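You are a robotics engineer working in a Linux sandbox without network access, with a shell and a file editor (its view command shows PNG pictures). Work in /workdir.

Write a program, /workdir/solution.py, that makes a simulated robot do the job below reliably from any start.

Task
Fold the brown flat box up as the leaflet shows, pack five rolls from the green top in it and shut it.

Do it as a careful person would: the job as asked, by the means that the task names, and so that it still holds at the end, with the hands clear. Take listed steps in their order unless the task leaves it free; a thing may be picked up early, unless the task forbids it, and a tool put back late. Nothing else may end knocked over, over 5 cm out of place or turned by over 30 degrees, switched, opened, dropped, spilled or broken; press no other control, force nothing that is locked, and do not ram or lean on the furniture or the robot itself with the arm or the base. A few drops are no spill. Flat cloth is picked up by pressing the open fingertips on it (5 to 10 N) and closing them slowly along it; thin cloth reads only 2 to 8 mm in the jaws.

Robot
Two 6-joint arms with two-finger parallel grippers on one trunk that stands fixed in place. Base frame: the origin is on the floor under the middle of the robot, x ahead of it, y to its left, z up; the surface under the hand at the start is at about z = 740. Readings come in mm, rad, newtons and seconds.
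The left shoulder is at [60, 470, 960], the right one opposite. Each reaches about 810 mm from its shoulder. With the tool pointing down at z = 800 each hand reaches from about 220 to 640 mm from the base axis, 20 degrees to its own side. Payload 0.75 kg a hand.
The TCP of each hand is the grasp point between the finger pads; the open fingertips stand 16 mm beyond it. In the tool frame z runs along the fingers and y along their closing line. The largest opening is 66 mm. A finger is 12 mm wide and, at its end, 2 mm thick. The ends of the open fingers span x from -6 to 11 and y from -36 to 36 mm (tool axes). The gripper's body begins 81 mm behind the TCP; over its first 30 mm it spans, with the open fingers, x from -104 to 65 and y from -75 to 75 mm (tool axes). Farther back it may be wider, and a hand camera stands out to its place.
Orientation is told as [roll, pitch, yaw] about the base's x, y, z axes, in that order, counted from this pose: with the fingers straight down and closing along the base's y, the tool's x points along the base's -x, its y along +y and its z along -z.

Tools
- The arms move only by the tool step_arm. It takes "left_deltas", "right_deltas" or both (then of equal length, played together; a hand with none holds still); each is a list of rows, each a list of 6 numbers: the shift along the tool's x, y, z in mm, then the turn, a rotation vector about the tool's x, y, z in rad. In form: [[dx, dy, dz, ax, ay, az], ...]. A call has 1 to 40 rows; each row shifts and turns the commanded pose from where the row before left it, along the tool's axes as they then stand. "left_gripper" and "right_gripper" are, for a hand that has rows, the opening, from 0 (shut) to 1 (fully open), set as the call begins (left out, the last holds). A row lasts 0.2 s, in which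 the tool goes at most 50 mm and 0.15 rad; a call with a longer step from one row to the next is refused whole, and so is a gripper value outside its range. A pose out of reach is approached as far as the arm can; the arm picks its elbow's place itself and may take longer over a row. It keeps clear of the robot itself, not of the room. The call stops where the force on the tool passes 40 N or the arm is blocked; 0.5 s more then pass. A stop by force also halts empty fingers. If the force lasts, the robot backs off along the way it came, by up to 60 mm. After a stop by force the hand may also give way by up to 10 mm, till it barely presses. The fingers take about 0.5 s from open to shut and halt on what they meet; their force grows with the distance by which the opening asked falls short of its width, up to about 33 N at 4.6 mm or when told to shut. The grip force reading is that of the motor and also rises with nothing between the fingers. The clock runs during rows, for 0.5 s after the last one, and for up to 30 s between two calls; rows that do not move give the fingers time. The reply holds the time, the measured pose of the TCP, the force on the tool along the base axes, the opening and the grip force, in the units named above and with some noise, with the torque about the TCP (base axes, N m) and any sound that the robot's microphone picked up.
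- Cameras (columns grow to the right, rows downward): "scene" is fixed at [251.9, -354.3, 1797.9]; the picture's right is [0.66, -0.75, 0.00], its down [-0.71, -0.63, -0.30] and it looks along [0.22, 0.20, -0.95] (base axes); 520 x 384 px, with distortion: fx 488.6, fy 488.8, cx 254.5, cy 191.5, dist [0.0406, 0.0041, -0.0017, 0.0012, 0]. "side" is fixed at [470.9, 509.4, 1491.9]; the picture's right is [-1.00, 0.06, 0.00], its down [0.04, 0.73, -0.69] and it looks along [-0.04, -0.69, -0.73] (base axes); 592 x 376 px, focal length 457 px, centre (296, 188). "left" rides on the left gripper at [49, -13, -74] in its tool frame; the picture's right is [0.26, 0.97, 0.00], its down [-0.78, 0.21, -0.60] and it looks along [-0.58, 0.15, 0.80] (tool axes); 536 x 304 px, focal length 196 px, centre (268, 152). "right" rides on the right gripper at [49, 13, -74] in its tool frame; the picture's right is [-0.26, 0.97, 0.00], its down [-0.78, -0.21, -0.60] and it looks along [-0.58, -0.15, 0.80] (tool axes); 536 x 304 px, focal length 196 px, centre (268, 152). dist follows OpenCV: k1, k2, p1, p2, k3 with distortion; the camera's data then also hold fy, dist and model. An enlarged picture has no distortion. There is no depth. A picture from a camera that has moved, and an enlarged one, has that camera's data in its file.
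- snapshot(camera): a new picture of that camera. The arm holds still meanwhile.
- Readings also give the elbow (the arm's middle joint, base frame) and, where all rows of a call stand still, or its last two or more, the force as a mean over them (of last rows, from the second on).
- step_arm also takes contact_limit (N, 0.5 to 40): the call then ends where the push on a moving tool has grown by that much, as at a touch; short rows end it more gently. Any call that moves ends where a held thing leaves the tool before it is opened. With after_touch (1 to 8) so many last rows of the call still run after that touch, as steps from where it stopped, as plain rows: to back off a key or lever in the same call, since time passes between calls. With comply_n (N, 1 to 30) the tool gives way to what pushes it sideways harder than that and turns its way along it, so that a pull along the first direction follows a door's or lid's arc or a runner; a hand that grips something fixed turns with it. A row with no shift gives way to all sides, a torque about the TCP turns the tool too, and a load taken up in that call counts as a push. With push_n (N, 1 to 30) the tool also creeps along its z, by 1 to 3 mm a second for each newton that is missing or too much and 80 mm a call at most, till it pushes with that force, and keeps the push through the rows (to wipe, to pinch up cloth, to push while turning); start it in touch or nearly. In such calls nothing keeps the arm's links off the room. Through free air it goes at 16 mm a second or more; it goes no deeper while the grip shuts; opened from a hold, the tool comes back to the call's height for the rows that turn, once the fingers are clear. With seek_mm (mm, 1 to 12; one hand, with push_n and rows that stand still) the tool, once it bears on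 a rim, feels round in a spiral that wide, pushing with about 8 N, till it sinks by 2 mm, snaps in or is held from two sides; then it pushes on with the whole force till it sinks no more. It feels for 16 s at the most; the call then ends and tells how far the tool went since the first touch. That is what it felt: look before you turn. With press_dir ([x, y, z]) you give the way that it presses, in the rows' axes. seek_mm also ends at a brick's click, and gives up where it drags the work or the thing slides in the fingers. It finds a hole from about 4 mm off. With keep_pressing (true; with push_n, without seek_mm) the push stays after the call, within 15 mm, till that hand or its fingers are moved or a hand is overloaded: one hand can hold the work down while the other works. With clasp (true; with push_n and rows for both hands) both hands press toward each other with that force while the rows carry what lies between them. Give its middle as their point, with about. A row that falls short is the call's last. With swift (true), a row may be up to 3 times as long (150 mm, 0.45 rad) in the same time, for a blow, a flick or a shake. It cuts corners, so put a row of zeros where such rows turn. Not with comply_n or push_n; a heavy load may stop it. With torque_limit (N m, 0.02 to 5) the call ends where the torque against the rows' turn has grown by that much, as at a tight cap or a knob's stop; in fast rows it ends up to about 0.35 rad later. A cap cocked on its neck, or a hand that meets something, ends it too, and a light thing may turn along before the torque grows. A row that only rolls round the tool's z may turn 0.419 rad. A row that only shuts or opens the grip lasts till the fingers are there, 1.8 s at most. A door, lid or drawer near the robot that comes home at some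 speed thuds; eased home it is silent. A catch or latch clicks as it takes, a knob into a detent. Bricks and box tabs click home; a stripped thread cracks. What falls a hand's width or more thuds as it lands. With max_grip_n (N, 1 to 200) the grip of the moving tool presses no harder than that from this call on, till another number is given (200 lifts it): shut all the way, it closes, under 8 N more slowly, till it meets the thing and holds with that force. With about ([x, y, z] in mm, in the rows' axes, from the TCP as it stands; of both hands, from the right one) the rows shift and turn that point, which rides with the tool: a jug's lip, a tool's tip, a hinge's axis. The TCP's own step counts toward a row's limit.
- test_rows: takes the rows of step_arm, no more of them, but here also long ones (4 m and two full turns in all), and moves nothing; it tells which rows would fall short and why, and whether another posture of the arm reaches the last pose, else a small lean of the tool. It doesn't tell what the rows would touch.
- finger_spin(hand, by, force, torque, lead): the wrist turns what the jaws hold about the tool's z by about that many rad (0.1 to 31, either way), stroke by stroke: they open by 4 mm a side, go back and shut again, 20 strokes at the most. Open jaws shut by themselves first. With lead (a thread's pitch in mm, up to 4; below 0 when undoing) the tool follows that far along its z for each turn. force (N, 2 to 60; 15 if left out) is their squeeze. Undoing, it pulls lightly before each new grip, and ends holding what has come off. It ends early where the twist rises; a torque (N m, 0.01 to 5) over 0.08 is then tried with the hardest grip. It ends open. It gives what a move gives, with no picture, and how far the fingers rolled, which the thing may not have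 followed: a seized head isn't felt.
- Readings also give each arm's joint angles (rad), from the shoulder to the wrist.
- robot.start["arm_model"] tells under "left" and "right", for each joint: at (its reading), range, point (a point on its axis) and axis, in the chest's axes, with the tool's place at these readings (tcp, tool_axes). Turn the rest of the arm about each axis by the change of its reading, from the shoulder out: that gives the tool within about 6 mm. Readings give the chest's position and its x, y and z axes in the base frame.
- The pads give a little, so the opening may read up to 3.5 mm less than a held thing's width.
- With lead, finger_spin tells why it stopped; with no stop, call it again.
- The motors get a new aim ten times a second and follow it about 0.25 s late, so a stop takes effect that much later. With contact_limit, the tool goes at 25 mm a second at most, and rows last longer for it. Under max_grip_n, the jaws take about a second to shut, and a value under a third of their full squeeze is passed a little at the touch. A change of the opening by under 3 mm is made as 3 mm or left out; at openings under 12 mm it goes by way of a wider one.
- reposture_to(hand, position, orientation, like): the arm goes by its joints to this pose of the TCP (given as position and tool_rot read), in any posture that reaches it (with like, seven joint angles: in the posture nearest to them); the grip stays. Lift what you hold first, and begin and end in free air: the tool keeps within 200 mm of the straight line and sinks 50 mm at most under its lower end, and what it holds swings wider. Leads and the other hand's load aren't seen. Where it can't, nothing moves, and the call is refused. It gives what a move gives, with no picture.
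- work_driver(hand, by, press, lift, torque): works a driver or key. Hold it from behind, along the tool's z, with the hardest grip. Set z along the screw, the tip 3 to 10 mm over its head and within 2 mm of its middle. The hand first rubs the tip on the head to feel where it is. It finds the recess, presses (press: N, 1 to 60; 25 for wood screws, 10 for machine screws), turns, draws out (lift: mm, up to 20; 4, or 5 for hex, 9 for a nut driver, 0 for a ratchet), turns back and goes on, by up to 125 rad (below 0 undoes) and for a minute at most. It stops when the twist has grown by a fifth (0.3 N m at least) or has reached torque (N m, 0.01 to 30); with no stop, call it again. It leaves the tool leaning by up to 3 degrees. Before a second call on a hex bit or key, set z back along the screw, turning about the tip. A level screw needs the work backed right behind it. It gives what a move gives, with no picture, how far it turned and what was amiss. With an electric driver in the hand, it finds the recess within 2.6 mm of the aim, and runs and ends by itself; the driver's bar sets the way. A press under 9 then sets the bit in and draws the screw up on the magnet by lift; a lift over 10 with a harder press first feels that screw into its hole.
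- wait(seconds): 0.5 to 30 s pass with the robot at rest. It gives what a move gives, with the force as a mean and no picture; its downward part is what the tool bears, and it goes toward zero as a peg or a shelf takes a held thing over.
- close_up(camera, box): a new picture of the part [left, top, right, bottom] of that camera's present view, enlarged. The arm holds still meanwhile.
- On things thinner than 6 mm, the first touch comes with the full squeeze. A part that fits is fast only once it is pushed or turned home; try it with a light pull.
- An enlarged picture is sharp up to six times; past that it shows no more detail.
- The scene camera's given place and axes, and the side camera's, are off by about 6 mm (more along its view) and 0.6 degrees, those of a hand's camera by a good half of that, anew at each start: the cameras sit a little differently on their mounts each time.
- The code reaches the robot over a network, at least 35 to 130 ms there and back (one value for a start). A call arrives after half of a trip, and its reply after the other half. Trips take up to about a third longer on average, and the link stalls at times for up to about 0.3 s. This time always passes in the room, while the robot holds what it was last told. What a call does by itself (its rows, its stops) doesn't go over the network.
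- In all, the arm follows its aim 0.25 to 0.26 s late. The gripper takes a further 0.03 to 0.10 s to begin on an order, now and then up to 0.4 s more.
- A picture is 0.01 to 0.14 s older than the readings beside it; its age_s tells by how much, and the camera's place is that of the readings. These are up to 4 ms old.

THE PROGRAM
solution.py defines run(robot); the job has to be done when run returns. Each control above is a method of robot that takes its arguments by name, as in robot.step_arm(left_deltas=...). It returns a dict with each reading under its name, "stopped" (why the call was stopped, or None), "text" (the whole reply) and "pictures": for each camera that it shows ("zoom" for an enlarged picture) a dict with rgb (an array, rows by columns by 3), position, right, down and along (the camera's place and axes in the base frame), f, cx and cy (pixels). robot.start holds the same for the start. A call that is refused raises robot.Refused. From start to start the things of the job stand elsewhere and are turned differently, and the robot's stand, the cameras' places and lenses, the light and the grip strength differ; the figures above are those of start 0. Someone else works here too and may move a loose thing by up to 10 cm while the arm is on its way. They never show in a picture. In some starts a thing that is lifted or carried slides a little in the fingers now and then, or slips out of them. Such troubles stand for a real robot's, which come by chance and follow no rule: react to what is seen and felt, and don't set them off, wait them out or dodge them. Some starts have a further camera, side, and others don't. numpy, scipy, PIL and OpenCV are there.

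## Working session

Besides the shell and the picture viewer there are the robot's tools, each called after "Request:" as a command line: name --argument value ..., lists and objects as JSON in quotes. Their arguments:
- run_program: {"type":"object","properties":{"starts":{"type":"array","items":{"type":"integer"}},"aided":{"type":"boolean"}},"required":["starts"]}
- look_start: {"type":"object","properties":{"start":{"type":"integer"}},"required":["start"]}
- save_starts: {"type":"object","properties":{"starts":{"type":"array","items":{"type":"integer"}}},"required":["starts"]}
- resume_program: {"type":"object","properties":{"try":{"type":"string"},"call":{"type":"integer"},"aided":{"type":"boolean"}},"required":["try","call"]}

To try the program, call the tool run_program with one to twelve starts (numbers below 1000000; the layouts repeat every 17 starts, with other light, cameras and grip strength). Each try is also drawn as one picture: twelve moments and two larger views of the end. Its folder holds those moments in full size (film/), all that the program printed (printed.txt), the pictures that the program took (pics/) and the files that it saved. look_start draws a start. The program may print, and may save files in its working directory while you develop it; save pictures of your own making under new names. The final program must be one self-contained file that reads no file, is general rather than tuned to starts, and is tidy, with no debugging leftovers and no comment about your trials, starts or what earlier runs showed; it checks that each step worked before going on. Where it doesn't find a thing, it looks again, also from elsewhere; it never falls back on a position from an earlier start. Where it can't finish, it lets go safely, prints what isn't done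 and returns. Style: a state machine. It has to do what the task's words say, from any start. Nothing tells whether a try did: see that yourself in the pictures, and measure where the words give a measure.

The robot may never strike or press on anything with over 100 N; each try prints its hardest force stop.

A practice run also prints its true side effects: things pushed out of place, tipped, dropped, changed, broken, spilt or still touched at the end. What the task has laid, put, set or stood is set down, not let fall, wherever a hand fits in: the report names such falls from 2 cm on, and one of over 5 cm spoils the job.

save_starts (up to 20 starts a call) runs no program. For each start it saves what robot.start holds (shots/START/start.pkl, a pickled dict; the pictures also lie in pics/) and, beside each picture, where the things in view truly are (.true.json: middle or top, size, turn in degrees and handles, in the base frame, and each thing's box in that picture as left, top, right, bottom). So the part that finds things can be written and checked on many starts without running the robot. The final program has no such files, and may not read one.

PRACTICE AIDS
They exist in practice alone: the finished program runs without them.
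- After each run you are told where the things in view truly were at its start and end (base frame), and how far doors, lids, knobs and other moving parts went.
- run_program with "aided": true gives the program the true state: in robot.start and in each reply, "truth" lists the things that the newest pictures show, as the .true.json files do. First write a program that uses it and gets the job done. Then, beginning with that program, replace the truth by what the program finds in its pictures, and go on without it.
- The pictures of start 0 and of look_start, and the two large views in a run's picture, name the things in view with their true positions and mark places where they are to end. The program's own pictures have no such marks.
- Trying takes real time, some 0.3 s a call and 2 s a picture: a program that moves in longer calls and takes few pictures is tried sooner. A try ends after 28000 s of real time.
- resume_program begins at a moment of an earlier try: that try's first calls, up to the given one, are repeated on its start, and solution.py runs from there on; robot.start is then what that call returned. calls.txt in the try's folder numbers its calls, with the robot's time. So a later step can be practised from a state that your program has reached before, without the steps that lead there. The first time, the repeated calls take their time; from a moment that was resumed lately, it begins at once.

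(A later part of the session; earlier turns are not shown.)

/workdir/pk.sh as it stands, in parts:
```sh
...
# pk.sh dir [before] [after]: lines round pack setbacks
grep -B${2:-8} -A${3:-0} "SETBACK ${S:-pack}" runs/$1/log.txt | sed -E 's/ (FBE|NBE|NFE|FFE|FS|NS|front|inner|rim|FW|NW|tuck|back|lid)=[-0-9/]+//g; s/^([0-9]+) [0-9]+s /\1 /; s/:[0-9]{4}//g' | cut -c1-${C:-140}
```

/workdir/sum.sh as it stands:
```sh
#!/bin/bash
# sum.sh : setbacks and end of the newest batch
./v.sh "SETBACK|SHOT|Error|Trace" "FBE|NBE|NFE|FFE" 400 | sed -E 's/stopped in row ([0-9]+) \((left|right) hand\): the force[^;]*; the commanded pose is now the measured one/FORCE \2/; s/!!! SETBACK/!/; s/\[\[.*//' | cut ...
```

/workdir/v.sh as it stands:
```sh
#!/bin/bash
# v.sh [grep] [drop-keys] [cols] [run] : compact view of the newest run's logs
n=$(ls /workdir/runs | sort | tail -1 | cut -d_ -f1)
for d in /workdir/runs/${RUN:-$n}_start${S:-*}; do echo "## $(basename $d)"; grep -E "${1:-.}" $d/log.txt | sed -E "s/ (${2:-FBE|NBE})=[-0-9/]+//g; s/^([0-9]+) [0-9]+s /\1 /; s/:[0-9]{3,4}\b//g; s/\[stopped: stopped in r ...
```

Request:
run_program --starts '[231,232,233,234,235,236,237,243]' --aided true

```text
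start 231: the program ran to its end; ended at 1339 s after 861 calls; force stops 0; side effects: none; picture: runs/127_start231/film.png
truly, at the start (base frame, mm): brown flat box middle [447.0, -235.0, 741.0], turned -156.0 degrees; roll middle [456.0, 54.0, 750.0], turned -2.0 degrees; brown flat box inside top [448.0, -237.0, 743.0], turned -156.0 degrees; roll middle [445.0, 167.0, 750.0], turned 25.0 degrees; roll middle [316.0, 29.0, 750.0], turned -114.0 degrees; roll middle [349.0, 172.0, 750.0], turned -4.0 degrees; roll middle [530.0, 149.0, 750.0], turned 77.0 degrees; brown flat box right front ear middle [282.0, -190.0, 741.0], turned to -0.0 degrees (shut 90.0, open 0.0); brown flat box front wall middle [404.0, -136.0, 741.0], turned to -0.0 degrees (shut 90.0, open 0.0); brown flat box wall top middle [392.0, -109.0, 741.0], turned to -0.0 degrees (shut 90.0, open 0.0); brown flat box inner wall middle [380.0, -82.0, 741.0], turned to -0.0 degrees (shut 90.0, open 0.0); brown flat box right side middle [325.0, -289.0, 741.0], turned to 0.0 degrees (shut 90.0, open 0.0); brown flat box left front ear middle [526.0, -83.0, 741.0], turned to -0.0 degrees (shut 90.0, open 0.0); brown flat box right back ear middle [368.0, -387.0, 741.0], turned to 0.0 degrees (shut 90.0, open 0.0); brown flat box back wall middle [490.0, -334.0, 741.0], turned to -0.0 degrees (shut 90.0, open 0.0); brown flat box left side middle [569.0, -182.0, 741.0], turned to 0.0 degrees (shut 90.0, open 0.0)
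truly, at the end (base frame, mm): brown flat box middle [400.0, 32.0, 741.0], turned -179.0 degrees; roll middle [446.0, -10.0, 753.0], turned -39.0 degrees; brown flat box inside top [400.0, 31.0, 743.0], turned -179.0 degrees; roll middle [448.0, 67.0, 753.0], turned 48.0 degrees; roll middle [402.0, 28.0, 753.0], turned 19.0 degrees; roll middle [349.0, 67.0, 753.0], turned -118.0 degrees; roll middle [351.0, -13.0, 753.0], turned 8.0 degrees; hinge pin middle [389.0, 622.0, 759.0], turned -90.0 degrees; hinge pin middle [427.0, 622.0, 759.0], turned -90.0 degrees; hinge pin middle [465.0, 622.0, 759.0], turned -90.0 degrees; pin rest middle [445.0, 625.0, 750.0], turned -90.0 degrees; hinge pin middle [503.0, 622.0, 759.0], turned -90.0 degrees; brown flat box wall top middle [398.0, 111.0, 795.0], turned to 80.8 degrees (shut 90.0, open 0.0); brown flat box right front ear middle [321.0, 110.0, 768.0], turned to 89.6 degrees (shut 90.0, open 0.0); brown flat box front wall middle [398.0, 114.0, 768.0], turned to 89.5 degrees (shut 90.0, open 0.0); brown flat box inner wall middle [398.0, 107.0, 770.0], turned to 98.3 degrees (shut 90.0, open 0.0)
truly, parts that move: brown flat box right front ear turns from 90 (shut) to 0 (open) degrees: -0 at the start, -15.8 to 169.6 on the way, 89.6 at the end; brown flat box front wall turns from 90 (shut) to 0 (open) degrees: -0 at the start, -0.2 to 91.6 on the way, 89.5 at the end; brown flat box wall top turns from 90 (shut) to 0 (open) degrees: -0 at the start, -0.1 to 98.4 on the way, 80.8 at the end; brown flat box inner wall turns from 90 (shut) to 0 (open) degrees: -0 at the start, -1.6 to 109.4 on the way, 98.3 at the end; brown flat box right side turns from 90 (shut) to 0 (open) degrees: 0 at the start, 0 to 142.1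 on the way, 89.7 at the end; brown flat box left front ear turns from 90 (shut) to 0 (open) degrees: -0 at the start, -8.6 to 169.6 on the way, 89.6 at the end; brown flat box right back ear turns from 90 (shut) to 0 (open) degrees: 0 at the start, -15.7 to 170.9 on the way, 89.8 at the end; brown flat box back wall turns from 90 (shut) to 0 (open) degrees: -0 at the start, -0.8 to 90.5 on the way, 87.8 at the end

start 232: the program ran to its end; ended at 1578 s after 948 calls; force stops 2, the hardest at 40 N; side effects: none; picture: runs/127_start232/film.png
truly, at the start (base frame, mm): brown flat box middle [411.0, -333.0, 741.0], turned -154.0 degrees; roll middle [450.0, 52.0, 750.0], turned 51.0 degrees; brown flat box inside top [411.0, -335.0, 743.0], turned -154.0 degrees; roll middle [335.0, 18.0, 750.0], turned -39.0 degrees; roll middle [332.0, -74.0, 750.0], turned -115.0 degrees; roll middle [564.0, -101.0, 750.0], turned 132.0 degrees; roll middle [453.0, -73.0, 750.0], turned 11.0 degrees; brown flat box back wall middle [457.0, -431.0, 741.0], turned to -0.0 degrees (shut 90.0, open 0.0); brown flat box right back ear middle [337.0, -487.0, 741.0], turned to 0.0 degrees (shut 90.0, open 0.0); brown flat box right side middle [291.0, -390.0, 741.0], turned to 0.0 degrees (shut 90.0, open 0.0); brown flat box lid middle [502.0, -524.0, 741.0], turned to 0.0 degrees (shut 90.0, open 0.0); brown flat box right lid wing middle [393.0, -579.0, 741.0], turned to 0.0 degrees (shut 90.0, open 0.0); brown flat box left back ear middle [577.0, -373.0, 741.0], turned to 0.0 degrees (shut 90.0, open 0.0); brown flat box inner wall middle [338.0, -182.0, 741.0], turned to -0.0 degrees (shut 90.0, open 0.0); brown flat box left lid wing middle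 [614.0, -474.0, 741.0], turned to 0.0 degrees (shut 90.0, open 0.0); brown flat box left side middle [531.0, -275.0, 741.0], turned to 0.0 degrees (shut 90.0, open 0.0)
truly, at the end (base frame, mm): brown flat box middle [398.0, 101.0, 742.0], turned 178.0 degrees; roll middle [269.0, 207.0, 750.0], turned 51.0 degrees; brown flat box inside top [398.0, 100.0, 743.0], turned 178.0 degrees; roll middle [351.0, 220.0, 750.0], turned -28.0 degrees; roll middle [472.0, 217.0, 750.0], turned 34.0 degrees; roll middle [540.0, 194.0, 750.0], turned -82.0 degrees; roll middle [606.0, 194.0, 750.0], turned 178.0 degrees; brown flat box wall top middle [401.0, 180.0, 795.0], turned to 82.0 degrees (shut 90.0, open 0.0); brown flat box inner wall middle [401.0, 176.0, 769.0], turned to 97.2 degrees (shut 90.0, open 0.0); brown flat box front wall middle [401.0, 183.0, 768.0], turned to 89.5 degrees (shut 90.0, open 0.0); brown flat box right front ear middle [324.0, 183.0, 768.0], turned to 89.6 degrees (shut 90.0, open 0.0); brown flat box left front ear middle [479.0, 176.0, 769.0], turned to 89.6 degrees (shut 90.0, open 0.0); brown flat box right side middle [291.0, 106.0, 768.0], turned to 89.3 degrees (shut 90.0, open 0.0); brown flat box left side middle [505.0, 97.0, 768.0], turned to 88.9 degrees (shut 90.0, open 0.0); brown flat box right back ear middle [317.0, 24.0, 768.0], turned to 86.4 degrees (shut 90.0, open 0.0); brown flat box right lid wing middle [288.0, -105.0, 774.0], turned to 91.1 degrees (shut 90.0, open 0.0)
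truly, parts that move: brown flat box back wall turns from 90 (shut) to 0 (open) degrees: -0 at the start, -1.5 to 2.3 on the way, -0.2 at the end; brown flat box right back ear turns from 90 (shut) to 0 (open) degrees: 0 at the start, -15.5 to 168.4 on the way, 86.4 at the end; brown flat box right side turns from 90 (shut) to 0 (open) degrees: 0 at the start, 0 to 142.6 on the way, 89.3 at the end; brown flat box lid turns from 90 (shut) to 0 (open) degrees: 0 at the start, -0.5 to 88 on the way, 9.3 at the end; brown flat box right lid wing turns from 90 (shut) to 0 (open) degrees: 0 at the start, 0 to 165.4 on the way, 91.1 at the end; brown flat box left back ear turns from 90 (shut) to 0 (open) degrees: 0 at the start, -12 to 172 on the way, 72.4 at the end; brown flat box inner wall turns from 90 (shut) to 0 (open) degrees: -0 at the start, -1.5 to 109.3 on the way, 97.2 at the end; brown flat box left lid wing turns from 90 (shut) to 0 (open) degrees: 0 at the start, 0 to 165 on the way, 90.1 at the end

start 233: the program ran to its end; ended at 1368 s after 885 calls; force stops 0; side effects: none; picture: runs/127_start233/film.png
truly, at the start (base frame, mm): brown flat box middle [404.0, -220.0, 741.0], turned 168.0 degrees; roll middle [339.0, 84.0, 750.0], turned -14.0 degrees; brown flat box inside top [404.0, -221.0, 743.0], turned 168.0 degrees; roll middle [298.0, -11.0, 750.0], turned -103.0 degrees; roll middle [433.0, 36.0, 750.0], turned 9.0 degrees; roll middle [454.0, 170.0, 750.0], turned 45.0 degrees; roll middle [556.0, 2.0, 750.0], turned 101.0 degrees; brown flat box front wall middle [426.0, -113.0, 741.0], turned to -0.0 degrees (shut 90.0, open 0.0); brown flat box right side middle [274.0, -193.0, 741.0], turned to 0.0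 degrees (shut 90.0, open 0.0); brown flat box back wall middle [383.0, -326.0, 741.0], turned to -0.0 degrees (shut 90.0, open 0.0); brown flat box wall top middle [432.0, -84.0, 741.0], turned to -0.0 degrees (shut 90.0, open 0.0); brown flat box left side middle [535.0, -246.0, 741.0], turned to 0.0 degrees (shut 90.0, open 0.0); brown flat box right front ear middle [296.0, -88.0, 741.0], turned to -0.0 degrees (shut 90.0, open 0.0); brown flat box right back ear middle [253.0, -298.0, 741.0], turned to 0.0 degrees (shut 90.0, open 0.0); brown flat box inner wall middle [438.0, -55.0, 741.0], turned to -0.0 degrees (shut 90.0, open 0.0); brown flat box left front ear middle [556.0, -141.0, 741.0], turned to -0.0 degrees (shut 90.0, open 0.0)
truly, at the end (base frame, mm): brown flat box middle [395.0, 23.0, 741.0], turned 180.0 degrees; roll middle [443.0, 62.0, 753.0], turned -52.0 degrees; brown flat box inside top [395.0, 21.0, 743.0], turned 180.0 degrees; roll middle [347.0, 60.0, 753.0], turned -34.0 degrees; roll middle [346.0, -20.0, 753.0], turned 69.0 degrees; roll middle [392.0, 18.0, 753.0], turned -17.0 degrees; roll middle [440.0, -17.0, 753.0], turned -11.0 degrees; brown flat box wall top middle [396.0, 101.0, 795.0], turned to 81.4 degrees (shut 90.0, open 0.0); brown flat box right front ear middle [318.0, 102.0, 768.0], turned to 89.6 degrees (shut 90.0, open 0.0); brown flat box front wall middle [396.0, 105.0, 768.0], turned to 89.5 degrees (shut 90.0, open 0.0); brown flat box inner wall middle [396.0, 98.0, 769.0], turned to 97.7 degrees (shut 90.0, open 0.0); brown flat box lid flap middle [396.0, 93.0, 768.0], turned to 86.1 degrees (shut 90.0, open 0.0); brown flat box left front ear middle [473.0, 101.0, 768.0], turned to 89.6 degrees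 (shut 90.0, open 0.0)
truly, parts that move: brown flat box front wall turns from 90 (shut) to 0 (open) degrees: -0 at the start, -1.4 to 90.6 on the way, 89.5 at the end; brown flat box right side turns from 90 (shut) to 0 (open) degrees: 0 at the start, 0 to 142.5 on the way, 89.5 at the end; brown flat box back wall turns from 90 (shut) to 0 (open) degrees: -0 at the start, -0.4 to 90.5 on the way, 87.3 at the end; brown flat box wall top turns from 90 (shut) to 0 (open) degrees: -0 at the start, -0 to 98.6 on the way, 81.4 at the end; brown flat box left side turns from 90 (shut) to 0 (open) degrees: 0 at the start, 0 to 141.6 on the way, 88.9 at the end; brown flat box right front ear turns from 90 (shut) to 0 (open) degrees: -0 at the start, -17.3 to 168.1 on the way, 89.6 at the end; brown flat box right back ear turns from 90 (shut) to 0 (open) degrees: 0 at the start, -17.3 to 169.2 on the way, 89.4 at the end; brown flat box inner wall turns from 90 (shut) to 0 (open) degrees: -0 at the start, -1.4 to 109.9 on the way, 97.7 at the end

start 234: the program ran to its end; ended at 1331 s after 837 calls; force stops 0; side effects: none; picture: runs/127_start234/film.png
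truly, at the start (base frame, mm): brown flat box middle [479.0, -197.0, 741.0], turned 167.0 degrees; roll middle [503.0, 81.0, 750.0], turned 87.0 degrees; brown flat box inside top [478.0, -199.0, 743.0], turned 167.0 degrees; roll middle [321.0, 63.0, 750.0], turned -100.0 degrees; roll middle [521.0, 210.0, 750.0], turned 50.0 degrees; roll middle [374.0, 164.0, 750.0], turned -63.0 degrees; roll middle [406.0, 54.0, 750.0], turned 21.0 degrees; brown flat box right side middle [349.0, -168.0, 741.0], turned to 0.0 degrees (shut 90.0, open 0.0); brown flat box right front ear middle [372.0, -63.0, 741.0], turned to -0.0 degrees (shut 90.0, open 0.0); brown flat box right back ear middle [325.0, -273.0, 741.0], turned to 0.0 degrees (shut 90.0, open 0.0); brown flat box front wall middle [502.0, -92.0, 741.0], turned to -0.0 degrees (shut 90.0, open 0.0); brown flat box wall top middle [509.0, -63.0, 741.0], turned to -0.0 degrees (shut 90.0, open 0.0); brown flat box inner wall middle [515.0, -34.0, 741.0], turned to -0.0 degrees (shut 90.0, open 0.0); brown flat box back wall middle [455.0, -303.0, 741.0], turned to -0.0 degrees (shut 90.0, open 0.0); brown flat box right lid wing middle [312.0, -380.0, 741.0], turned to 0.0 degrees (shut 90.0, open 0.0); brown flat box left side middle [609.0, -227.0, 741.0], turned to 0.0 degrees (shut 90.0, open 0.0)
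truly, at the end (base frame, mm): brown flat box middle [395.0, 63.0, 741.0], turned 179.0 degrees; roll middle [348.0, 17.0, 753.0], turned -113.0 degrees; brown flat box inside top [395.0, 62.0, 743.0], turned 179.0 degrees; roll middle [397.0, 60.0, 753.0], turned -49.0 degrees; roll middle [443.0, 20.0, 753.0], turned -29.0 degrees; roll middle [443.0, 103.0, 753.0], turned -5.0 degrees; hinge pin middle [389.0, 622.0, 759.0], turned -90.0 degrees; hinge pin middle [427.0, 622.0, 759.0], turned -90.0 degrees; hinge pin middle [465.0, 622.0, 759.0], turned -90.0 degrees; pin rest middle [445.0, 625.0, 750.0], turned -90.0 degrees; brown flat box wall top middle [396.0, 142.0, 795.0], turned to 81.3 degrees (shut 90.0, open 0.0); hinge pin middle [503.0, 622.0, 759.0], turned -90.0 degrees; brown flat box right front ear middle [319.0, 143.0, 768.0], turned to 89.6 degrees (shut 90.0, open 0.0); brown flat box front wall middle [396.0, 145.0, 768.0], turned to 89.5 degrees (shut 90.0, open 0.0); brown flat box inner wall middle [396.0, 138.0, 769.0], turned to 97.8 degrees (shut 90.0, open 0.0); brown flat box lid flap middle [396.0, 134.0, 769.0], turned to 86.3 degrees (shut 90.0, open 0.0)
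truly, parts that move: brown flat box right side turns from 90 (shut) to 0 (open) degrees: 0 at the start, 0 to 140.1 on the way, 89.5 at the end; brown flat box right front ear turns from 90 (shut) to 0 (open) degrees: -0 at the start, -11.5 to 165.9 on the way, 89.6 at the end; brown flat box right back ear turns from 90 (shut) to 0 (open) degrees: 0 at the start, -11.5 to 171.1 on the way, 89.5 at the end; brown flat box front wall turns from 90 (shut) to 0 (open) degrees: -0 at the start, -0.2 to 90.6 on the way, 89.5 at the end; brown flat box wall top turns from 90 (shut) to 0 (open) degrees: -0 at the start, -0.1 to 98.4 on the way, 81.3 at the end; brown flat box inner wall turns from 90 (shut) to 0 (open) degrees: -0 at the start, -1.2 to 111 on the way, 97.8 at the end; brown flat box back wall turns from 90 (shut) to 0 (open) degrees: -0 at the start, -0.3 to 90.5 on the way, 87.7 at the end; brown flat box right lid wing turns from 90 (shut) to 0 (open) degrees: 0 at the start, 0 to 166.2 on the way, 92.4 at the end

start 235: the program ran to its end; ended at 1283 s after 828 calls; force stops 0; side effects: none; picture: runs/127_start235/film.png
truly, at the start (base frame, mm): brown flat box middle [433.0, -153.0, 741.0], turned 178.0 degrees; roll middle [395.0, 122.0, 750.0], turned -10.0 degrees; brown flat box inside top [433.0, -155.0, 743.0], turned 178.0 degrees; roll middle [313.0, 135.0, 750.0], turned -79.0 degrees; roll middle [551.0, 141.0, 750.0], turned 119.0 degrees; roll middle [476.0, 226.0, 750.0], turned 94.0 degrees; roll middle [362.0, 245.0, 750.0], turned -70.0 degrees; brown flat box right side middle [300.0, -148.0, 741.0], turned to 0.0 degrees (shut 90.0, open 0.0); brown flat box right front ear middle [305.0, -41.0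, 741.0], turned to -0.0 degrees (shut 90.0, open 0.0); brown flat box inner wall middle [440.0, 14.0, 741.0], turned to -0.0 degrees (shut 90.0, open 0.0); brown flat box right back ear middle [296.0, -255.0, 741.0], turned to 0.0 degrees (shut 90.0, open 0.0); brown flat box wall top middle [439.0, -15.0, 741.0], turned to -0.0 degrees (shut 90.0, open 0.0); brown flat box front wall middle [437.0, -45.0, 741.0], turned to -0.0 degrees (shut 90.0, open 0.0); brown flat box back wall middle [429.0, -262.0, 741.0], turned to -0.0 degrees (shut 90.0, open 0.0); brown flat box right lid wing middle [302.0, -363.0, 741.0], turned to 0.0 degrees (shut 90.0, open 0.0); brown flat box left front ear middle [570.0, -51.0, 741.0], turned to -0.0 degrees (shut 90.0, open 0.0)
truly, at the end (base frame, mm): brown flat box middle [397.0, 55.0, 741.0], turned -179.0 degrees; roll middle [347.0, 89.0, 753.0], turned 66.0 degrees; brown flat box inside top [397.0, 53.0, 743.0], turned -179.0 degrees; roll middle [443.0, 92.0, 753.0], turned -112.0 degrees; roll middle [350.0, 10.0, 753.0], turned -52.0 degrees; roll middle [444.0, 12.0, 753.0], turned 36.0 degrees; roll middle [395.0, 52.0, 753.0], turned -34.0 degrees; brown flat box wall top middle [395.0, 133.0, 795.0], turned to 82.8 degrees (shut 90.0, open 0.0); brown flat box right front ear middle [318.0, 132.0, 768.0], turned to 89.6 degrees (shut 90.0, open 0.0); brown flat box front wall middle [395.0, 137.0, 768.0], turned to 89.5 degrees (shut 90.0, open 0.0); brown flat box inner wall middle [395.0, 129.0, 769.0], turned to 96.4 degrees (shut 90.0, open 0.0); brown flat box lid flap middle [395.0, 125.0, 768.0], turned to 85.8 degrees (shut 90.0, open 0.0); brown flat box left front ear middle [472.0, 135.0, 768.0],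 turned to 89.6 degrees (shut 90.0, open 0.0); brown flat box right side middle [290.0, 53.0, 768.0], turned to 89.6 degrees (shut 90.0, open 0.0); brown flat box right lid wing middle [296.0, 48.0, 772.0], turned to 92.8 degrees (shut 90.0, open 0.0); brown flat box lid middle [397.0, 48.0, 792.0], turned to 94.0 degrees (shut 90.0, open 0.0)
truly, parts that move: brown flat box right side turns from 90 (shut) to 0 (open) degrees: 0 at the start, 0 to 147.6 on the way, 89.6 at the end; brown flat box right front ear turns from 90 (shut) to 0 (open) degrees: -0 at the start, -29.8 to 167.3 on the way, 89.6 at the end; brown flat box inner wall turns from 90 (shut) to 0 (open) degrees: -0 at the start, -1.1 to 111.2 on the way, 96.4 at the end; brown flat box right back ear turns from 90 (shut) to 0 (open) degrees: 0 at the start, -29.7 to 171.8 on the way, 89.6 at the end; brown flat box wall top turns from 90 (shut) to 0 (open) degrees: -0 at the start, -0.1 to 98.4 on the way, 82.8 at the end; brown flat box front wall turns from 90 (shut) to 0 (open) degrees: -0 at the start, -1.2 to 90.6 on the way, 89.5 at the end; brown flat box back wall turns from 90 (shut) to 0 (open) degrees: -0 at the start, -0.4 to 90.5 on the way, 87.6 at the end; brown flat box right lid wing turns from 90 (shut) to 0 (open) degrees: 0 at the start, 0 to 167.4 on the way, 92.8 at the end

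start 236: the program ran to its end; ended at 1322 s after 860 calls; force stops 0; side effects: none; picture: runs/127_start236/film.png
truly, at the start (base frame, mm): brown flat box middle [447.0, -162.0, 741.0], turned 175.0 degrees; roll middle [390.0, 80.0, 750.0], turned 10.0 degrees; brown flat box inside top [447.0, -164.0, 743.0], turned 175.0 degrees; roll middle [491.0, 111.0, 750.0], turned 85.0 degrees; roll middle [490.0, 195.0, 750.0], turned 30.0 degrees; roll middle [272.0, 44.0, 750.0], turned -88.0 degrees; roll middle [274.0, 173.0, 750.0], turned -52.0 degrees; brown flat box right side middle [314.0, -151.0, 741.0], turned to 0.0 degrees (shut 90.0, open 0.0); brown flat box right front ear middle [323.0, -44.0, 741.0], turned to -0.0 degrees (shut 90.0, open 0.0); brown flat box front wall middle [455.0, -54.0, 741.0], turned to -0.0 degrees (shut 90.0, open 0.0); brown flat box wall top middle [458.0, -24.0, 741.0], turned to -0.0 degrees (shut 90.0, open 0.0); brown flat box right back ear middle [305.0, -259.0, 741.0], turned to 0.0 degrees (shut 90.0, open 0.0); brown flat box inner wall middle [460.0, 5.0, 741.0], turned to -0.0 degrees (shut 90.0, open 0.0); brown flat box back wall middle [438.0, -270.0, 741.0], turned to -0.0 degrees (shut 90.0, open 0.0); brown flat box left side middle [579.0, -173.0, 741.0], turned to 0.0 degrees (shut 90.0, open 0.0); brown flat box left front ear middle [588.0, -66.0, 741.0], turned to -0.0 degrees (shut 90.0, open 0.0)
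truly, at the end (base frame, mm): brown flat box middle [387.0, 25.0, 741.0], turned -179.0 degrees; roll middle [341.0, -21.0, 753.0], turned 76.0 degrees; roll middle [339.0, 61.0, 753.0], turned -28.0 degrees; roll middle [434.0, 62.0, 753.0], turned -113.0 degrees; roll middle [437.0, -18.0, 753.0], turned -16.0 degrees; roll middle [387.0, 23.0, 753.0], turned 58.0 degrees; hinge pin middle [339.0, 622.0, 759.0], turned -90.0 degrees; pin rest middle [395.0, 625.0, 750.0], turned -90.0 degrees; hinge pin middle [453.0, 622.0, 759.0], turned -90.0 degrees; brown flat box wall top middle [385.0, 104.0, 795.0], turned to 81.6 degrees (shut 90.0, open 0.0); brown flat box right front ear middle [308.0, 102.0, 768.0], turned to 89.6 degrees (shut 90.0, open 0.0); brown flat box front wall middle [385.0, 107.0, 768.0], turned to 89.5 degrees (shut 90.0, open 0.0); brown flat box inner wall middle [386.0, 100.0, 769.0], turned to 97.5 degrees (shut 90.0, open 0.0); brown flat box lid flap middle [386.0, 95.0, 767.0], turned to 85.4 degrees (shut 90.0, open 0.0); brown flat box left front ear middle [463.0, 105.0, 768.0], turned to 89.6 degrees (shut 90.0, open 0.0)
truly, parts that move: brown flat box right side turns from 90 (shut) to 0 (open) degrees: 0 at the start, 0 to 139.9 on the way, 89.6 at the end; brown flat box right front ear turns from 90 (shut) to 0 (open) degrees: -0 at the start, -11.1 to 169.4 on the way, 89.6 at the end; brown flat box front wall turns from 90 (shut) to 0 (open) degrees: -0 at the start, -0.2 to 93.3 on the way, 89.5 at the end; brown flat box wall top turns from 90 (shut) to 0 (open) degrees: -0 at the start, -0.1 to 98.3 on the way, 81.6 at the end; brown flat box right back ear turns from 90 (shut) to 0 (open) degrees: 0 at the start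, -11.1 to 169.5 on the way, 89.8 at the end; brown flat box inner wall turns from 90 (shut) to 0 (open) degrees: -0 at the start, -1.6 to 109.7 on the way, 97.5 at the end; brown flat box back wall turns from 90 (shut) to 0 (open) degrees: -0 at the start, -0.6 to 90.5 on the way, 87.8 at the end; brown flat box left side turns from 90 (shut) to 0 (open) degrees: 0 at the start, 0 to 138.8 on the way, 89.6 at the end

start 237: the program ran to its end; ended at 1379 s after 879 calls; force stops 0; side effects: none; picture: runs/127_start237/film.png
truly, at the start (base frame, mm): brown flat box middle [516.0, -298.0, 741.0], turned 171.0 degrees; roll middle [463.0, 67.0, 750.0], turned 26.0 degrees; brown flat box inside top [516.0, -299.0, 743.0], turned 171.0 degrees; roll middle [454.0, -17.0, 750.0], turned 19.0 degrees; roll middle [366.0, -48.0, 750.0], turned -107.0 degrees; roll middle [370.0, 103.0, 750.0], turned -11.0 degrees; roll middle [561.0, 12.0, 750.0], turned 140.0 degrees; brown flat box right side middle [385.0, -277.0, 741.0], turned to 0.0 degrees (shut 90.0, open 0.0); brown flat box right front ear middle [402.0, -171.0, 741.0], turned to -0.0 degrees (shut 90.0, open 0.0); brown flat box right back ear middle [368.0, -383.0, 741.0], turned to 0.0 degrees (shut 90.0, open 0.0); brown flat box front wall middle [533.0, -191.0, 741.0], turned to -0.0 degrees (shut 90.0, open 0.0); brown flat box wall top middle [538.0, -161.0, 741.0], turned to -0.0 degrees (shut 90.0, open 0.0); brown flat box back wall middle [499.0, -405.0, 741.0], turned to -0.0 degrees (shut 90.0, open 0.0); brown flat box inner wall middle [543.0, -132.0, 741.0], turned to -0.0 degrees (shut 90.0, open 0.0); brown flat box right lid wing middle [362.0, -490.0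, 741.0], turned to 0.0 degrees (shut 90.0, open 0.0); brown flat box lid middle [483.0, -506.0, 741.0], turned to 0.0 degrees (shut 90.0, open 0.0)
truly, at the end (base frame, mm): brown flat box middle [400.0, 58.0, 741.0], turned -180.0 degrees; roll middle [448.0, 13.0, 753.0], turned -51.0 degrees; brown flat box inside top [400.0, 56.0, 743.0], turned -180.0 degrees; roll middle [354.0, 14.0, 753.0], turned -11.0 degrees; roll middle [447.0, 95.0, 753.0], turned 80.0 degrees; roll middle [349.0, 94.0, 753.0], turned -17.0 degrees; roll middle [402.0, 53.0, 753.0], turned -53.0 degrees; hinge pin middle [438.0, 572.0, 759.0], turned -90.0 degrees; hinge pin middle [476.0, 572.0, 759.0], turned -90.0 degrees; hinge pin middle [514.0, 572.0, 759.0], turned -90.0 degrees; pin rest middle [495.0, 575.0, 750.0], turned -90.0 degrees; brown flat box wall top middle [399.0, 136.0, 795.0], turned to 80.4 degrees (shut 90.0, open 0.0); hinge pin middle [552.0, 572.0, 759.0], turned -90.0 degrees; brown flat box right front ear middle [322.0, 136.0, 768.0], turned to 89.6 degrees (shut 90.0, open 0.0); brown flat box front wall middle [399.0, 140.0, 768.0], turned to 89.5 degrees (shut 90.0, open 0.0); brown flat box inner wall middle [399.0, 133.0, 770.0], turned to 98.7 degrees (shut 90.0, open 0.0)
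truly, parts that move: brown flat box right side turns from 90 (shut) to 0 (open) degrees: 0 at the start, 0 to 139.1 on the way, 89.5 at the end; brown flat box right front ear turns from 90 (shut) to 0 (open) degrees: -0 at the start, -9.4 to 167.2 on the way, 89.6 at the end; brown flat box right back ear turns from 90 (shut) to 0 (open) degrees: 0 at the start, -9.4 to 169.4 on the way, 89.4 at the end; brown flat box front wall turns from 90 (shut) to 0 (open) degrees: -0 at the start, -1.6 to 91.2 on the way, 89.5 at the end; brown flat box wall top turns from 90 (shut) to 0 (open) degrees: -0 at the start, -0.1 to 97.8 on the way, 80.4 at the end; brown flat box back wall turns from 90 (shut) to 0 (open) degrees: -0 at the start, -1.4 to 90.5 on the way, 87.6 at the end; brown flat box inner wall turns from 90 (shut) to 0 (open) degrees: -0 at the start, -0.4 to 109.8 on the way, 98.7 at the end; brown flat box right lid wing turns from 90 (shut) to 0 (open) degrees: 0 at the start, 0 to 166.3 on the way, 93.1 at the end

start 243: the program ran to its end; ended at 1527 s after 968 calls; force stops 1, the hardest at 42 N; side effects: none; picture: runs/127_start243/film.png
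truly, at the start (base frame, mm): brown flat box middle [481.0, -305.0, 741.0], turned -163.0 degrees; roll middle [437.0, -16.0, 750.0], turned 14.0 degrees; brown flat box inside top [481.0, -306.0, 743.0], turned -163.0 degrees; roll middle [361.0, -34.0, 750.0], turned -86.0 degrees; roll middle [390.0, 119.0, 750.0], turned -11.0 degrees; roll middle [506.0, 76.0, 750.0], turned 55.0 degrees; roll middle [592.0, -81.0, 750.0], turned 110.0 degrees; brown flat box right front ear middle [322.0, -241.0, 741.0], turned to -0.0 degrees (shut 90.0, open 0.0); brown flat box front wall middle [449.0, -201.0, 741.0], turned to -0.0 degrees (shut 90.0, open 0.0); brown flat box wall top middle [440.0, -172.0, 741.0], turned to -0.0 degrees (shut 90.0, open 0.0); brown flat box inner wall middle [431.0, -144.0, 741.0], turned to -0.0 degrees (shut 90.0, open 0.0); brown flat box right side middle [353.0, -344.0, 741.0], turned to 0.0 degrees (shut 90.0, open 0.0); brown flat box left front ear middle [576.0, -163.0, 741.0], turned to -0.0 degrees (shut 90.0, open 0.0); brown flat box right back ear middle [385.0, -446.0, 741.0], turned to 0.0 degrees (shut 90.0, open 0.0); brown flat box back wall middle [512.0, -408.0, 741.0], turned to -0.0 degrees (shut 90.0, open 0.0); brown flat box left side middle [608.0, -265.0, 741.0], turned to 0.0 degrees (shut 90.0, open 0.0)
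truly, at the end (base frame, mm): brown flat box middle [403.0, 67.0, 741.0], turned -180.0 degrees; roll middle [451.0, 104.0, 753.0], turned -54.0 degrees; brown flat box inside top [403.0, 66.0, 743.0], turned -180.0 degrees; roll middle [354.0, 23.0, 753.0], turned 9.0 degrees; roll middle [450.0, 26.0, 753.0], turned -24.0 degrees; roll middle [350.0, 104.0, 753.0], turned -113.0 degrees; roll middle [400.0, 65.0, 753.0], turned 180.0 degrees; hinge pin middle [389.0, 522.0, 759.0], turned -90.0 degrees; hinge pin middle [465.0, 522.0, 759.0], turned -90.0 degrees; pin rest middle [445.0, 525.0, 750.0], turned -90.0 degrees; hinge pin middle [503.0, 522.0, 759.0], turned -90.0 degrees; brown flat box wall top middle [402.0, 146.0, 795.0], turned to 81.5 degrees (shut 90.0, open 0.0); brown flat box right front ear middle [325.0, 145.0, 768.0], turned to 89.6 degrees (shut 90.0, open 0.0); brown flat box front wall middle [402.0, 149.0, 768.0], turned to 89.5 degrees (shut 90.0, open 0.0); brown flat box inner wall middle [402.0, 142.0, 769.0], turned to 97.6 degrees (shut 90.0, open 0.0); brown flat box lid flap middle [402.0, 138.0, 769.0], turned to 86.2 degrees (shut 90.0, open 0.0)
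truly, parts that move: brown flat box right front ear turns from 90 (shut) to 0 (open) degrees: -0 at the start, -15.7 to 168.5 on the way, 89.6 at the end; brown flat box front wall turns from 90 (shut) to 0 (open) degrees: -0 at the start, -0.2 to 90.6 on the way, 89.5 at the end; brown flat box wall top turns from 90 (shut) to 0 (open) degrees: -0 at the start, -0 to 98.4 on the way, 81.5 at the end; brown flat box inner wall turns from 90 (shut) to 0 (open) degrees: -0 at the start, -1.4 to 109.3 on the way, 97.6 at the end; brown flat box right side turns from 90 (shut) to 0 (open) degrees: 0 at the start, 0 to 142.1 on the way, 89.5 at the end; brown flat box left front ear turns from 90 (shut) to 0 (open) degrees: -0 at the start, -11 to 170 on the way, 89.6 at the end; brown flat box right back ear turns from 90 (shut) to 0 (open) degrees: 0 at the start, -15.6 to 170.8 on the way, 89.5 at the end; brown flat box back wall turns from 90 (shut) to 0 (open) degrees: -0 at the start, -0.5 to 90.5 on the way, 87.4 at the end
```

```bash
cd /workdir; ./sum.sh | cut -c1-200
```

```text
## 127_start231
! clear the roll is not in the jaws carry <- shift_roll <- put_aside <- clear
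SHOT end front=90 inner=98 rim=81 box 400 32 1 
## 127_start232
! lock the box does not look as expected observe <- look_from <- look_at_front <- lock
! front_wall right hand out of reach, approached as far as the arm can send <- move <- travel <- front_wall
! back_wall the lid does not stay off the top back_wall
! back_wall the lid does not stay off the top back_wall
! back_wall the box does not look as expected observe <- hold_front <- crease_back <- back_wall
! back_wall the box does not look as expected observe <- hold_front <- crease_back <- back_wall
! back_wall the box does not look as expected observe <- hold_front <- crease_back <- back_wall
SHOT end FS=89 front=90 inner=97 NS=89 NW=91 rim=82 box 398 101 -2 
## 127_start233
SHOT end front=90 inner=98 rim=81 tuck=86 box 395 23 0 
## 127_start234
SHOT end front=90 inner=98 rim=81 box 395 63 -1 
## 127_start235
SHOT end front=90 inner=96 lid=94 NS=90 NW=93 rim=83 tuck=86 box 397 55 1 
## 127_start236
SHOT end front=90 inner=98 rim=82 tuck=85 box 387 25 1 
## 127_start237
SHOT end front=90 inner=99 rim=80 box 400 58 0 
## 127_start243
! near_side FORCE right send <- set_width <- fold <- fold_flap <- near_side
SHOT end front=90 inner=98 rim=82 tuck=86 box 403 67 0 
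```

```bash
cd /workdir; grep -n "MARK\|SETBACK" runs/127_start232/log.txt | cut -c1-100 | sed -n 8,40p; awk '/MARK to_rolls/{f=1} f' runs/127_start232/log.txt | sed -E 's/ (FS|NS|front|inner|rim|NFE|FFE|FW|NW|tuck|FBE|NBE)=[-0-9/]+//g; s/^([0-9]+) [0-9]+s /\1 /; s/:[0-9]{4}//g' | cut -c1-135 | head -60
```

```text
426:=== MARK front_wall.427 real 374
436:=== MARK lip_over.436 real 390
473:=== MARK lock.472 real 422
490:!!! SETBACK lock the box does not look as expected observe:1315 <- look_from:1323 <- look_at_fro
495:=== MARK front_wall.490 real 447
508:!!! SETBACK front_wall right hand out of reach, approached as far as the arm can send:910 <- mov
519:=== MARK front_wall.513 real 464
528:=== MARK lock.521 real 470
533:=== MARK lid_flaps.525 real 473
785:=== MARK to_rolls.776 real 695
797:=== MARK back_wall.787 real 704
843:!!! SETBACK back_wall the lid does not stay off the top back_wall:1912
852:=== MARK back_wall.840 real 774
898:!!! SETBACK back_wall the lid does not stay off the top back_wall:1912
907:=== MARK back_wall.893 real 851
928:!!! SETBACK back_wall the box does not look as expected observe:1315 <- hold_front:1443 <- creas
935:=== MARK back_wall.918 real 882
956:!!! SETBACK back_wall the box does not look as expected observe:1315 <- hold_front:1443 <- creas
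963:=== MARK back_wall.943 real 917
969:!!! SETBACK back_wall the box does not look as expected observe:1315 <- hold_front:1443 <- creas
=== MARK to_rolls.776 real 695
777 to_rolls R20 tip 1,-220,111 miss 1,-0,1 w66 g0 F-5,-1,3 | box 406 -85 -5 
778 hold_front L14 tip -38,84,73 miss 2,6,-4 w36 g0 F-6,11,3 | box 406 -85 -5 
779 SEE left hold_front ok clash 0.06 0.1s box 406 -78 -5.0 err [ 0.4  6.9 -0. ]
780 hold_front L4 tip -35,84,31 miss 5,5,-1 w36 g0 F1,-4,4 | box 406 -85 -5 
781 hold_front L1 tip -36,83,30 miss 4,5,-1 w36 g0 F-7,12,3 | box 406 -85 -5 
782 hold_front L2 tip -37,82,30 miss 3,4,-1 w8 g32 F-5,9,3 | box 406 -76 -6 
783 to_rolls L9 tip -64,180,34 miss 3,2,1 w8 g32 F7,-10,-6 | box 393 28 0 UP 746 0 
784 to_rolls L1 tip -65,180,33 miss 2,2,1 w8 g32 F1,0,3 | box 392 28 -1 UP 745 0 
785 let_front_go L2 tip -38,80,33 miss 2,2,1 w35 g0 F2,-2,3 | box 392 28 -1 
786 let_front_go L3 tip -38,81,96 miss 2,3,-1 w35 g0 F-0,-1,-7 | box 392 28 -1 
787 SEE left to_rolls ok clash 0.09 0.1s box 394 35 -0.6 err [1.7 7.2 0.4]
=== MARK back_wall.787 real 704
788 look_at_lid R16 tip -150,-174,196 miss -0,-4,-4 w66 g0 F-4,-10,-2 | box 392 28 -1 
789 SEE right look_at_lid ok clash 0.01 1.2s box 390 27 -0.4 err [-2.  -0.8  0.6]
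790 hold_front L8 tip 3,80,77 miss 3,2,1 w35 g0 F2,-1,4 | box 392 28 -1 
791 SEE left hold_front ok clash 0.05 0.1s box 388 34 -0.8 err [-4.   6.4  0.2]
792 hold_front L5 tip 2,81,17 miss 2,3,2 w35 g0 F1,-3,4 | box 392 28 -1 
793 hold_front L1 tip 2,81,15 miss 2,3,-0 w35 g0 F2,-1,4 | box 392 28 -1 
794 hold_front L2 tip 1,80,15 miss 1,2,-0 w8 g32 F2,-0,6 | box 391 35 -1 
795 crease_back R16 tip 5,-338,40 miss 5,1,6 w20 g0 F-0,-0,5 | box 391 35 -1 
796 crease_back L7 tip 4,85,17 miss 4,3,1 w8 g32 F9,-9,-8 | box 395 42 -1 UP 766 16 
797 crease_back R8 tip 2,-266,69 miss 2,1,-0 w20 g0 F1,-0,-8 | box 395 42 -1 UP 767 17 
798 crease_back L6 tip 2,83,15 miss 2,5,-0 w8 g33 F-8,10,7 | lid=17 box 393 38 0 UP 745 3 
799 crease_back R17 tip 2,-100,173 miss 2,-3,-6 w20 g1 F-10,-8,1 | lid=88 box 393 38 -1 UP 743 1 
800 crease_back R21 tip 1,-349,38 miss 1,-0,-1 w20 g0 F7,1,-9 | lid=13 box 393 38 -1 
801 let_front_go L2 tip 1,83,12 miss 1,4,-3 w34 g0 F-8,9,2 | lid=13 box 393 38 -1 
802 let_front_go L3 tip 1,79,82 miss 1,1,2 w34 g0 F0,1,-6 | lid=13 box 393 38 -1 
803 look_at_lid R17 tip -149,-170,196 miss 1,0,-4 w66 g0 F-4,-11,-2 | box 393 38 -1 
804 SEE right look_at_lid ok clash 0.01 1.1s box 391 38 -0.9 err [-2.5  0.3  0.1]
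805 hold_front L8 tip 4,81,77 miss 4,3,1 w34 g0 F1,-2,4 | box 393 38 -1 
806 SEE left hold_front ok clash 0.06 0.1s box 389 45 -0.9 err [-4.2  6.8  0.1]
807 hold_front L5 tip 2,82,15 miss 2,4,-0 w34 g0 F1,-2,4 | box 393 38 -1 
808 hold_front L1 tip 1,82,13 miss 1,4,-2 w34 g0 F-6,6,3 | box 393 38 -1 
809 hold_front L2 tip 1,81,13 miss 1,3,-2 w8 g32 F-6,6,4 | box 392 47 -1 
810 crease_back R16 tip 2,-338,37 miss 2,0,3 w20 g0 F-8,-1,5 | lid=14 box 392 47 -1 
811 crease_back L7 tip 3,87,19 miss 3,4,2 w8 g32 F10,-8,-7 | lid=14 box 396 54 0 UP 770 17 
812 crease_back R8 tip 1,-266,70 miss 1,1,0 w20 g0 F-2,-0,-8 | lid=14 box 396 54 0 UP 770 17 
813 crease_back L6 tip 1,84,13 miss 1,6,-2 w8 g32 F-8,9,5 | lid=32 box 392 49 -1 
814 crease_back R17 tip 2,-98,174 miss 2,-1,-5 w20 g0 F-9,-9,1 | lid=87 box 392 49 -1 
815 crease_back R21 tip 0,-348,36 miss 0,1,-3 w20 g0 F8,1,-9 | lid=14 box 393 49 -1 
816 let_front_go L2 tip -0,83,11 miss -0,5,-4 w34 g0 F-6,5,2 | lid=14 box 393 49 -1 
817 let_front_go L3 tip 0,80,79 miss 0,2,-1 w34 g0 F0,1,-6 | lid=14 box 393 49 -1 
818 look_at_lid R17 tip -147,-170,196 miss 3,-0,-4 w66 g0 F-5,-10,-2 | box 393 49 -1 
819 SEE right look_at_lid ok clash 0.01 1.1s box 390 50 -1.1 err [-2.6  0.6 -0.1]
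820 hold_front L8 tip 4,82,77 miss 4,4,1 w34 g0 F2,-2,4 | box 393 49 -1 
821 SEE left hold_front ok clash 0.06 0.1s box 389 56 -1.2 err [-4.1  6.8 -0.2]
822 hold_front L5 tip 4,80,16 miss 4,2,0 w34 g0 F2,-2,4 | box 393 49 -1 
823 hold_front L1 tip 2,81,14 miss 2,3,-2 w34 g0 F10,-9,-6 | box 393 49 -1 
824 hold_front L2 tip 2,80,14 miss 2,2,-1 w8 g32 F10,-9,0 | box 393 57 -1 
825 crease_back R16 tip 2,-340,34 miss 2,-1,0 w20 g0 F-9,-0,5 | lid=15 box 392 57 -1 
826 crease_back L7 tip 3,87,17 miss 3,4,1 w8 g32 F9,-7,-6 | lid=15 box 395 65 -1 UP 767 16 
827 crease_back R8 tip 1,-266,68 miss 1,1,-1 w20 g0 F1,-1,-8 | lid=15 box 395 65 -1 UP 768 17 
828 crease_back L6 tip 2,82,14 miss 2,4,-1 w8 g32 F-9,9,4 | lid=33 box 392 59 -1 
829 crease_back R17 tip -0,-98,177 miss -0,-1,-2 w20 g0 F-8,-10,2 | lid=85 box 393 59 -1 
830 crease_back R21 tip 3,-350,38 miss 3,-1,-1 w20 g0 F9,1,-10 | lid=11 box 393 58 -1 
831 let_front_go L2 tip 2,81,14 miss 2,3,-1 w34 g0 F-9,8,2 | lid=11 box 393 58 -1 
832 let_front_go L3 tip 1,79,82 miss 1,0,1 w34 g0 F-1,1,-7 | lid=11 box 393 58 -1 
!!! SETBACK back_wall the lid does not stay off the top back_wall
833 let_go L2 tip 0,77,83 miss -0,-1,1 w46 g0 F4,-2,-5 | lid=11 box 393 58 -1 
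```

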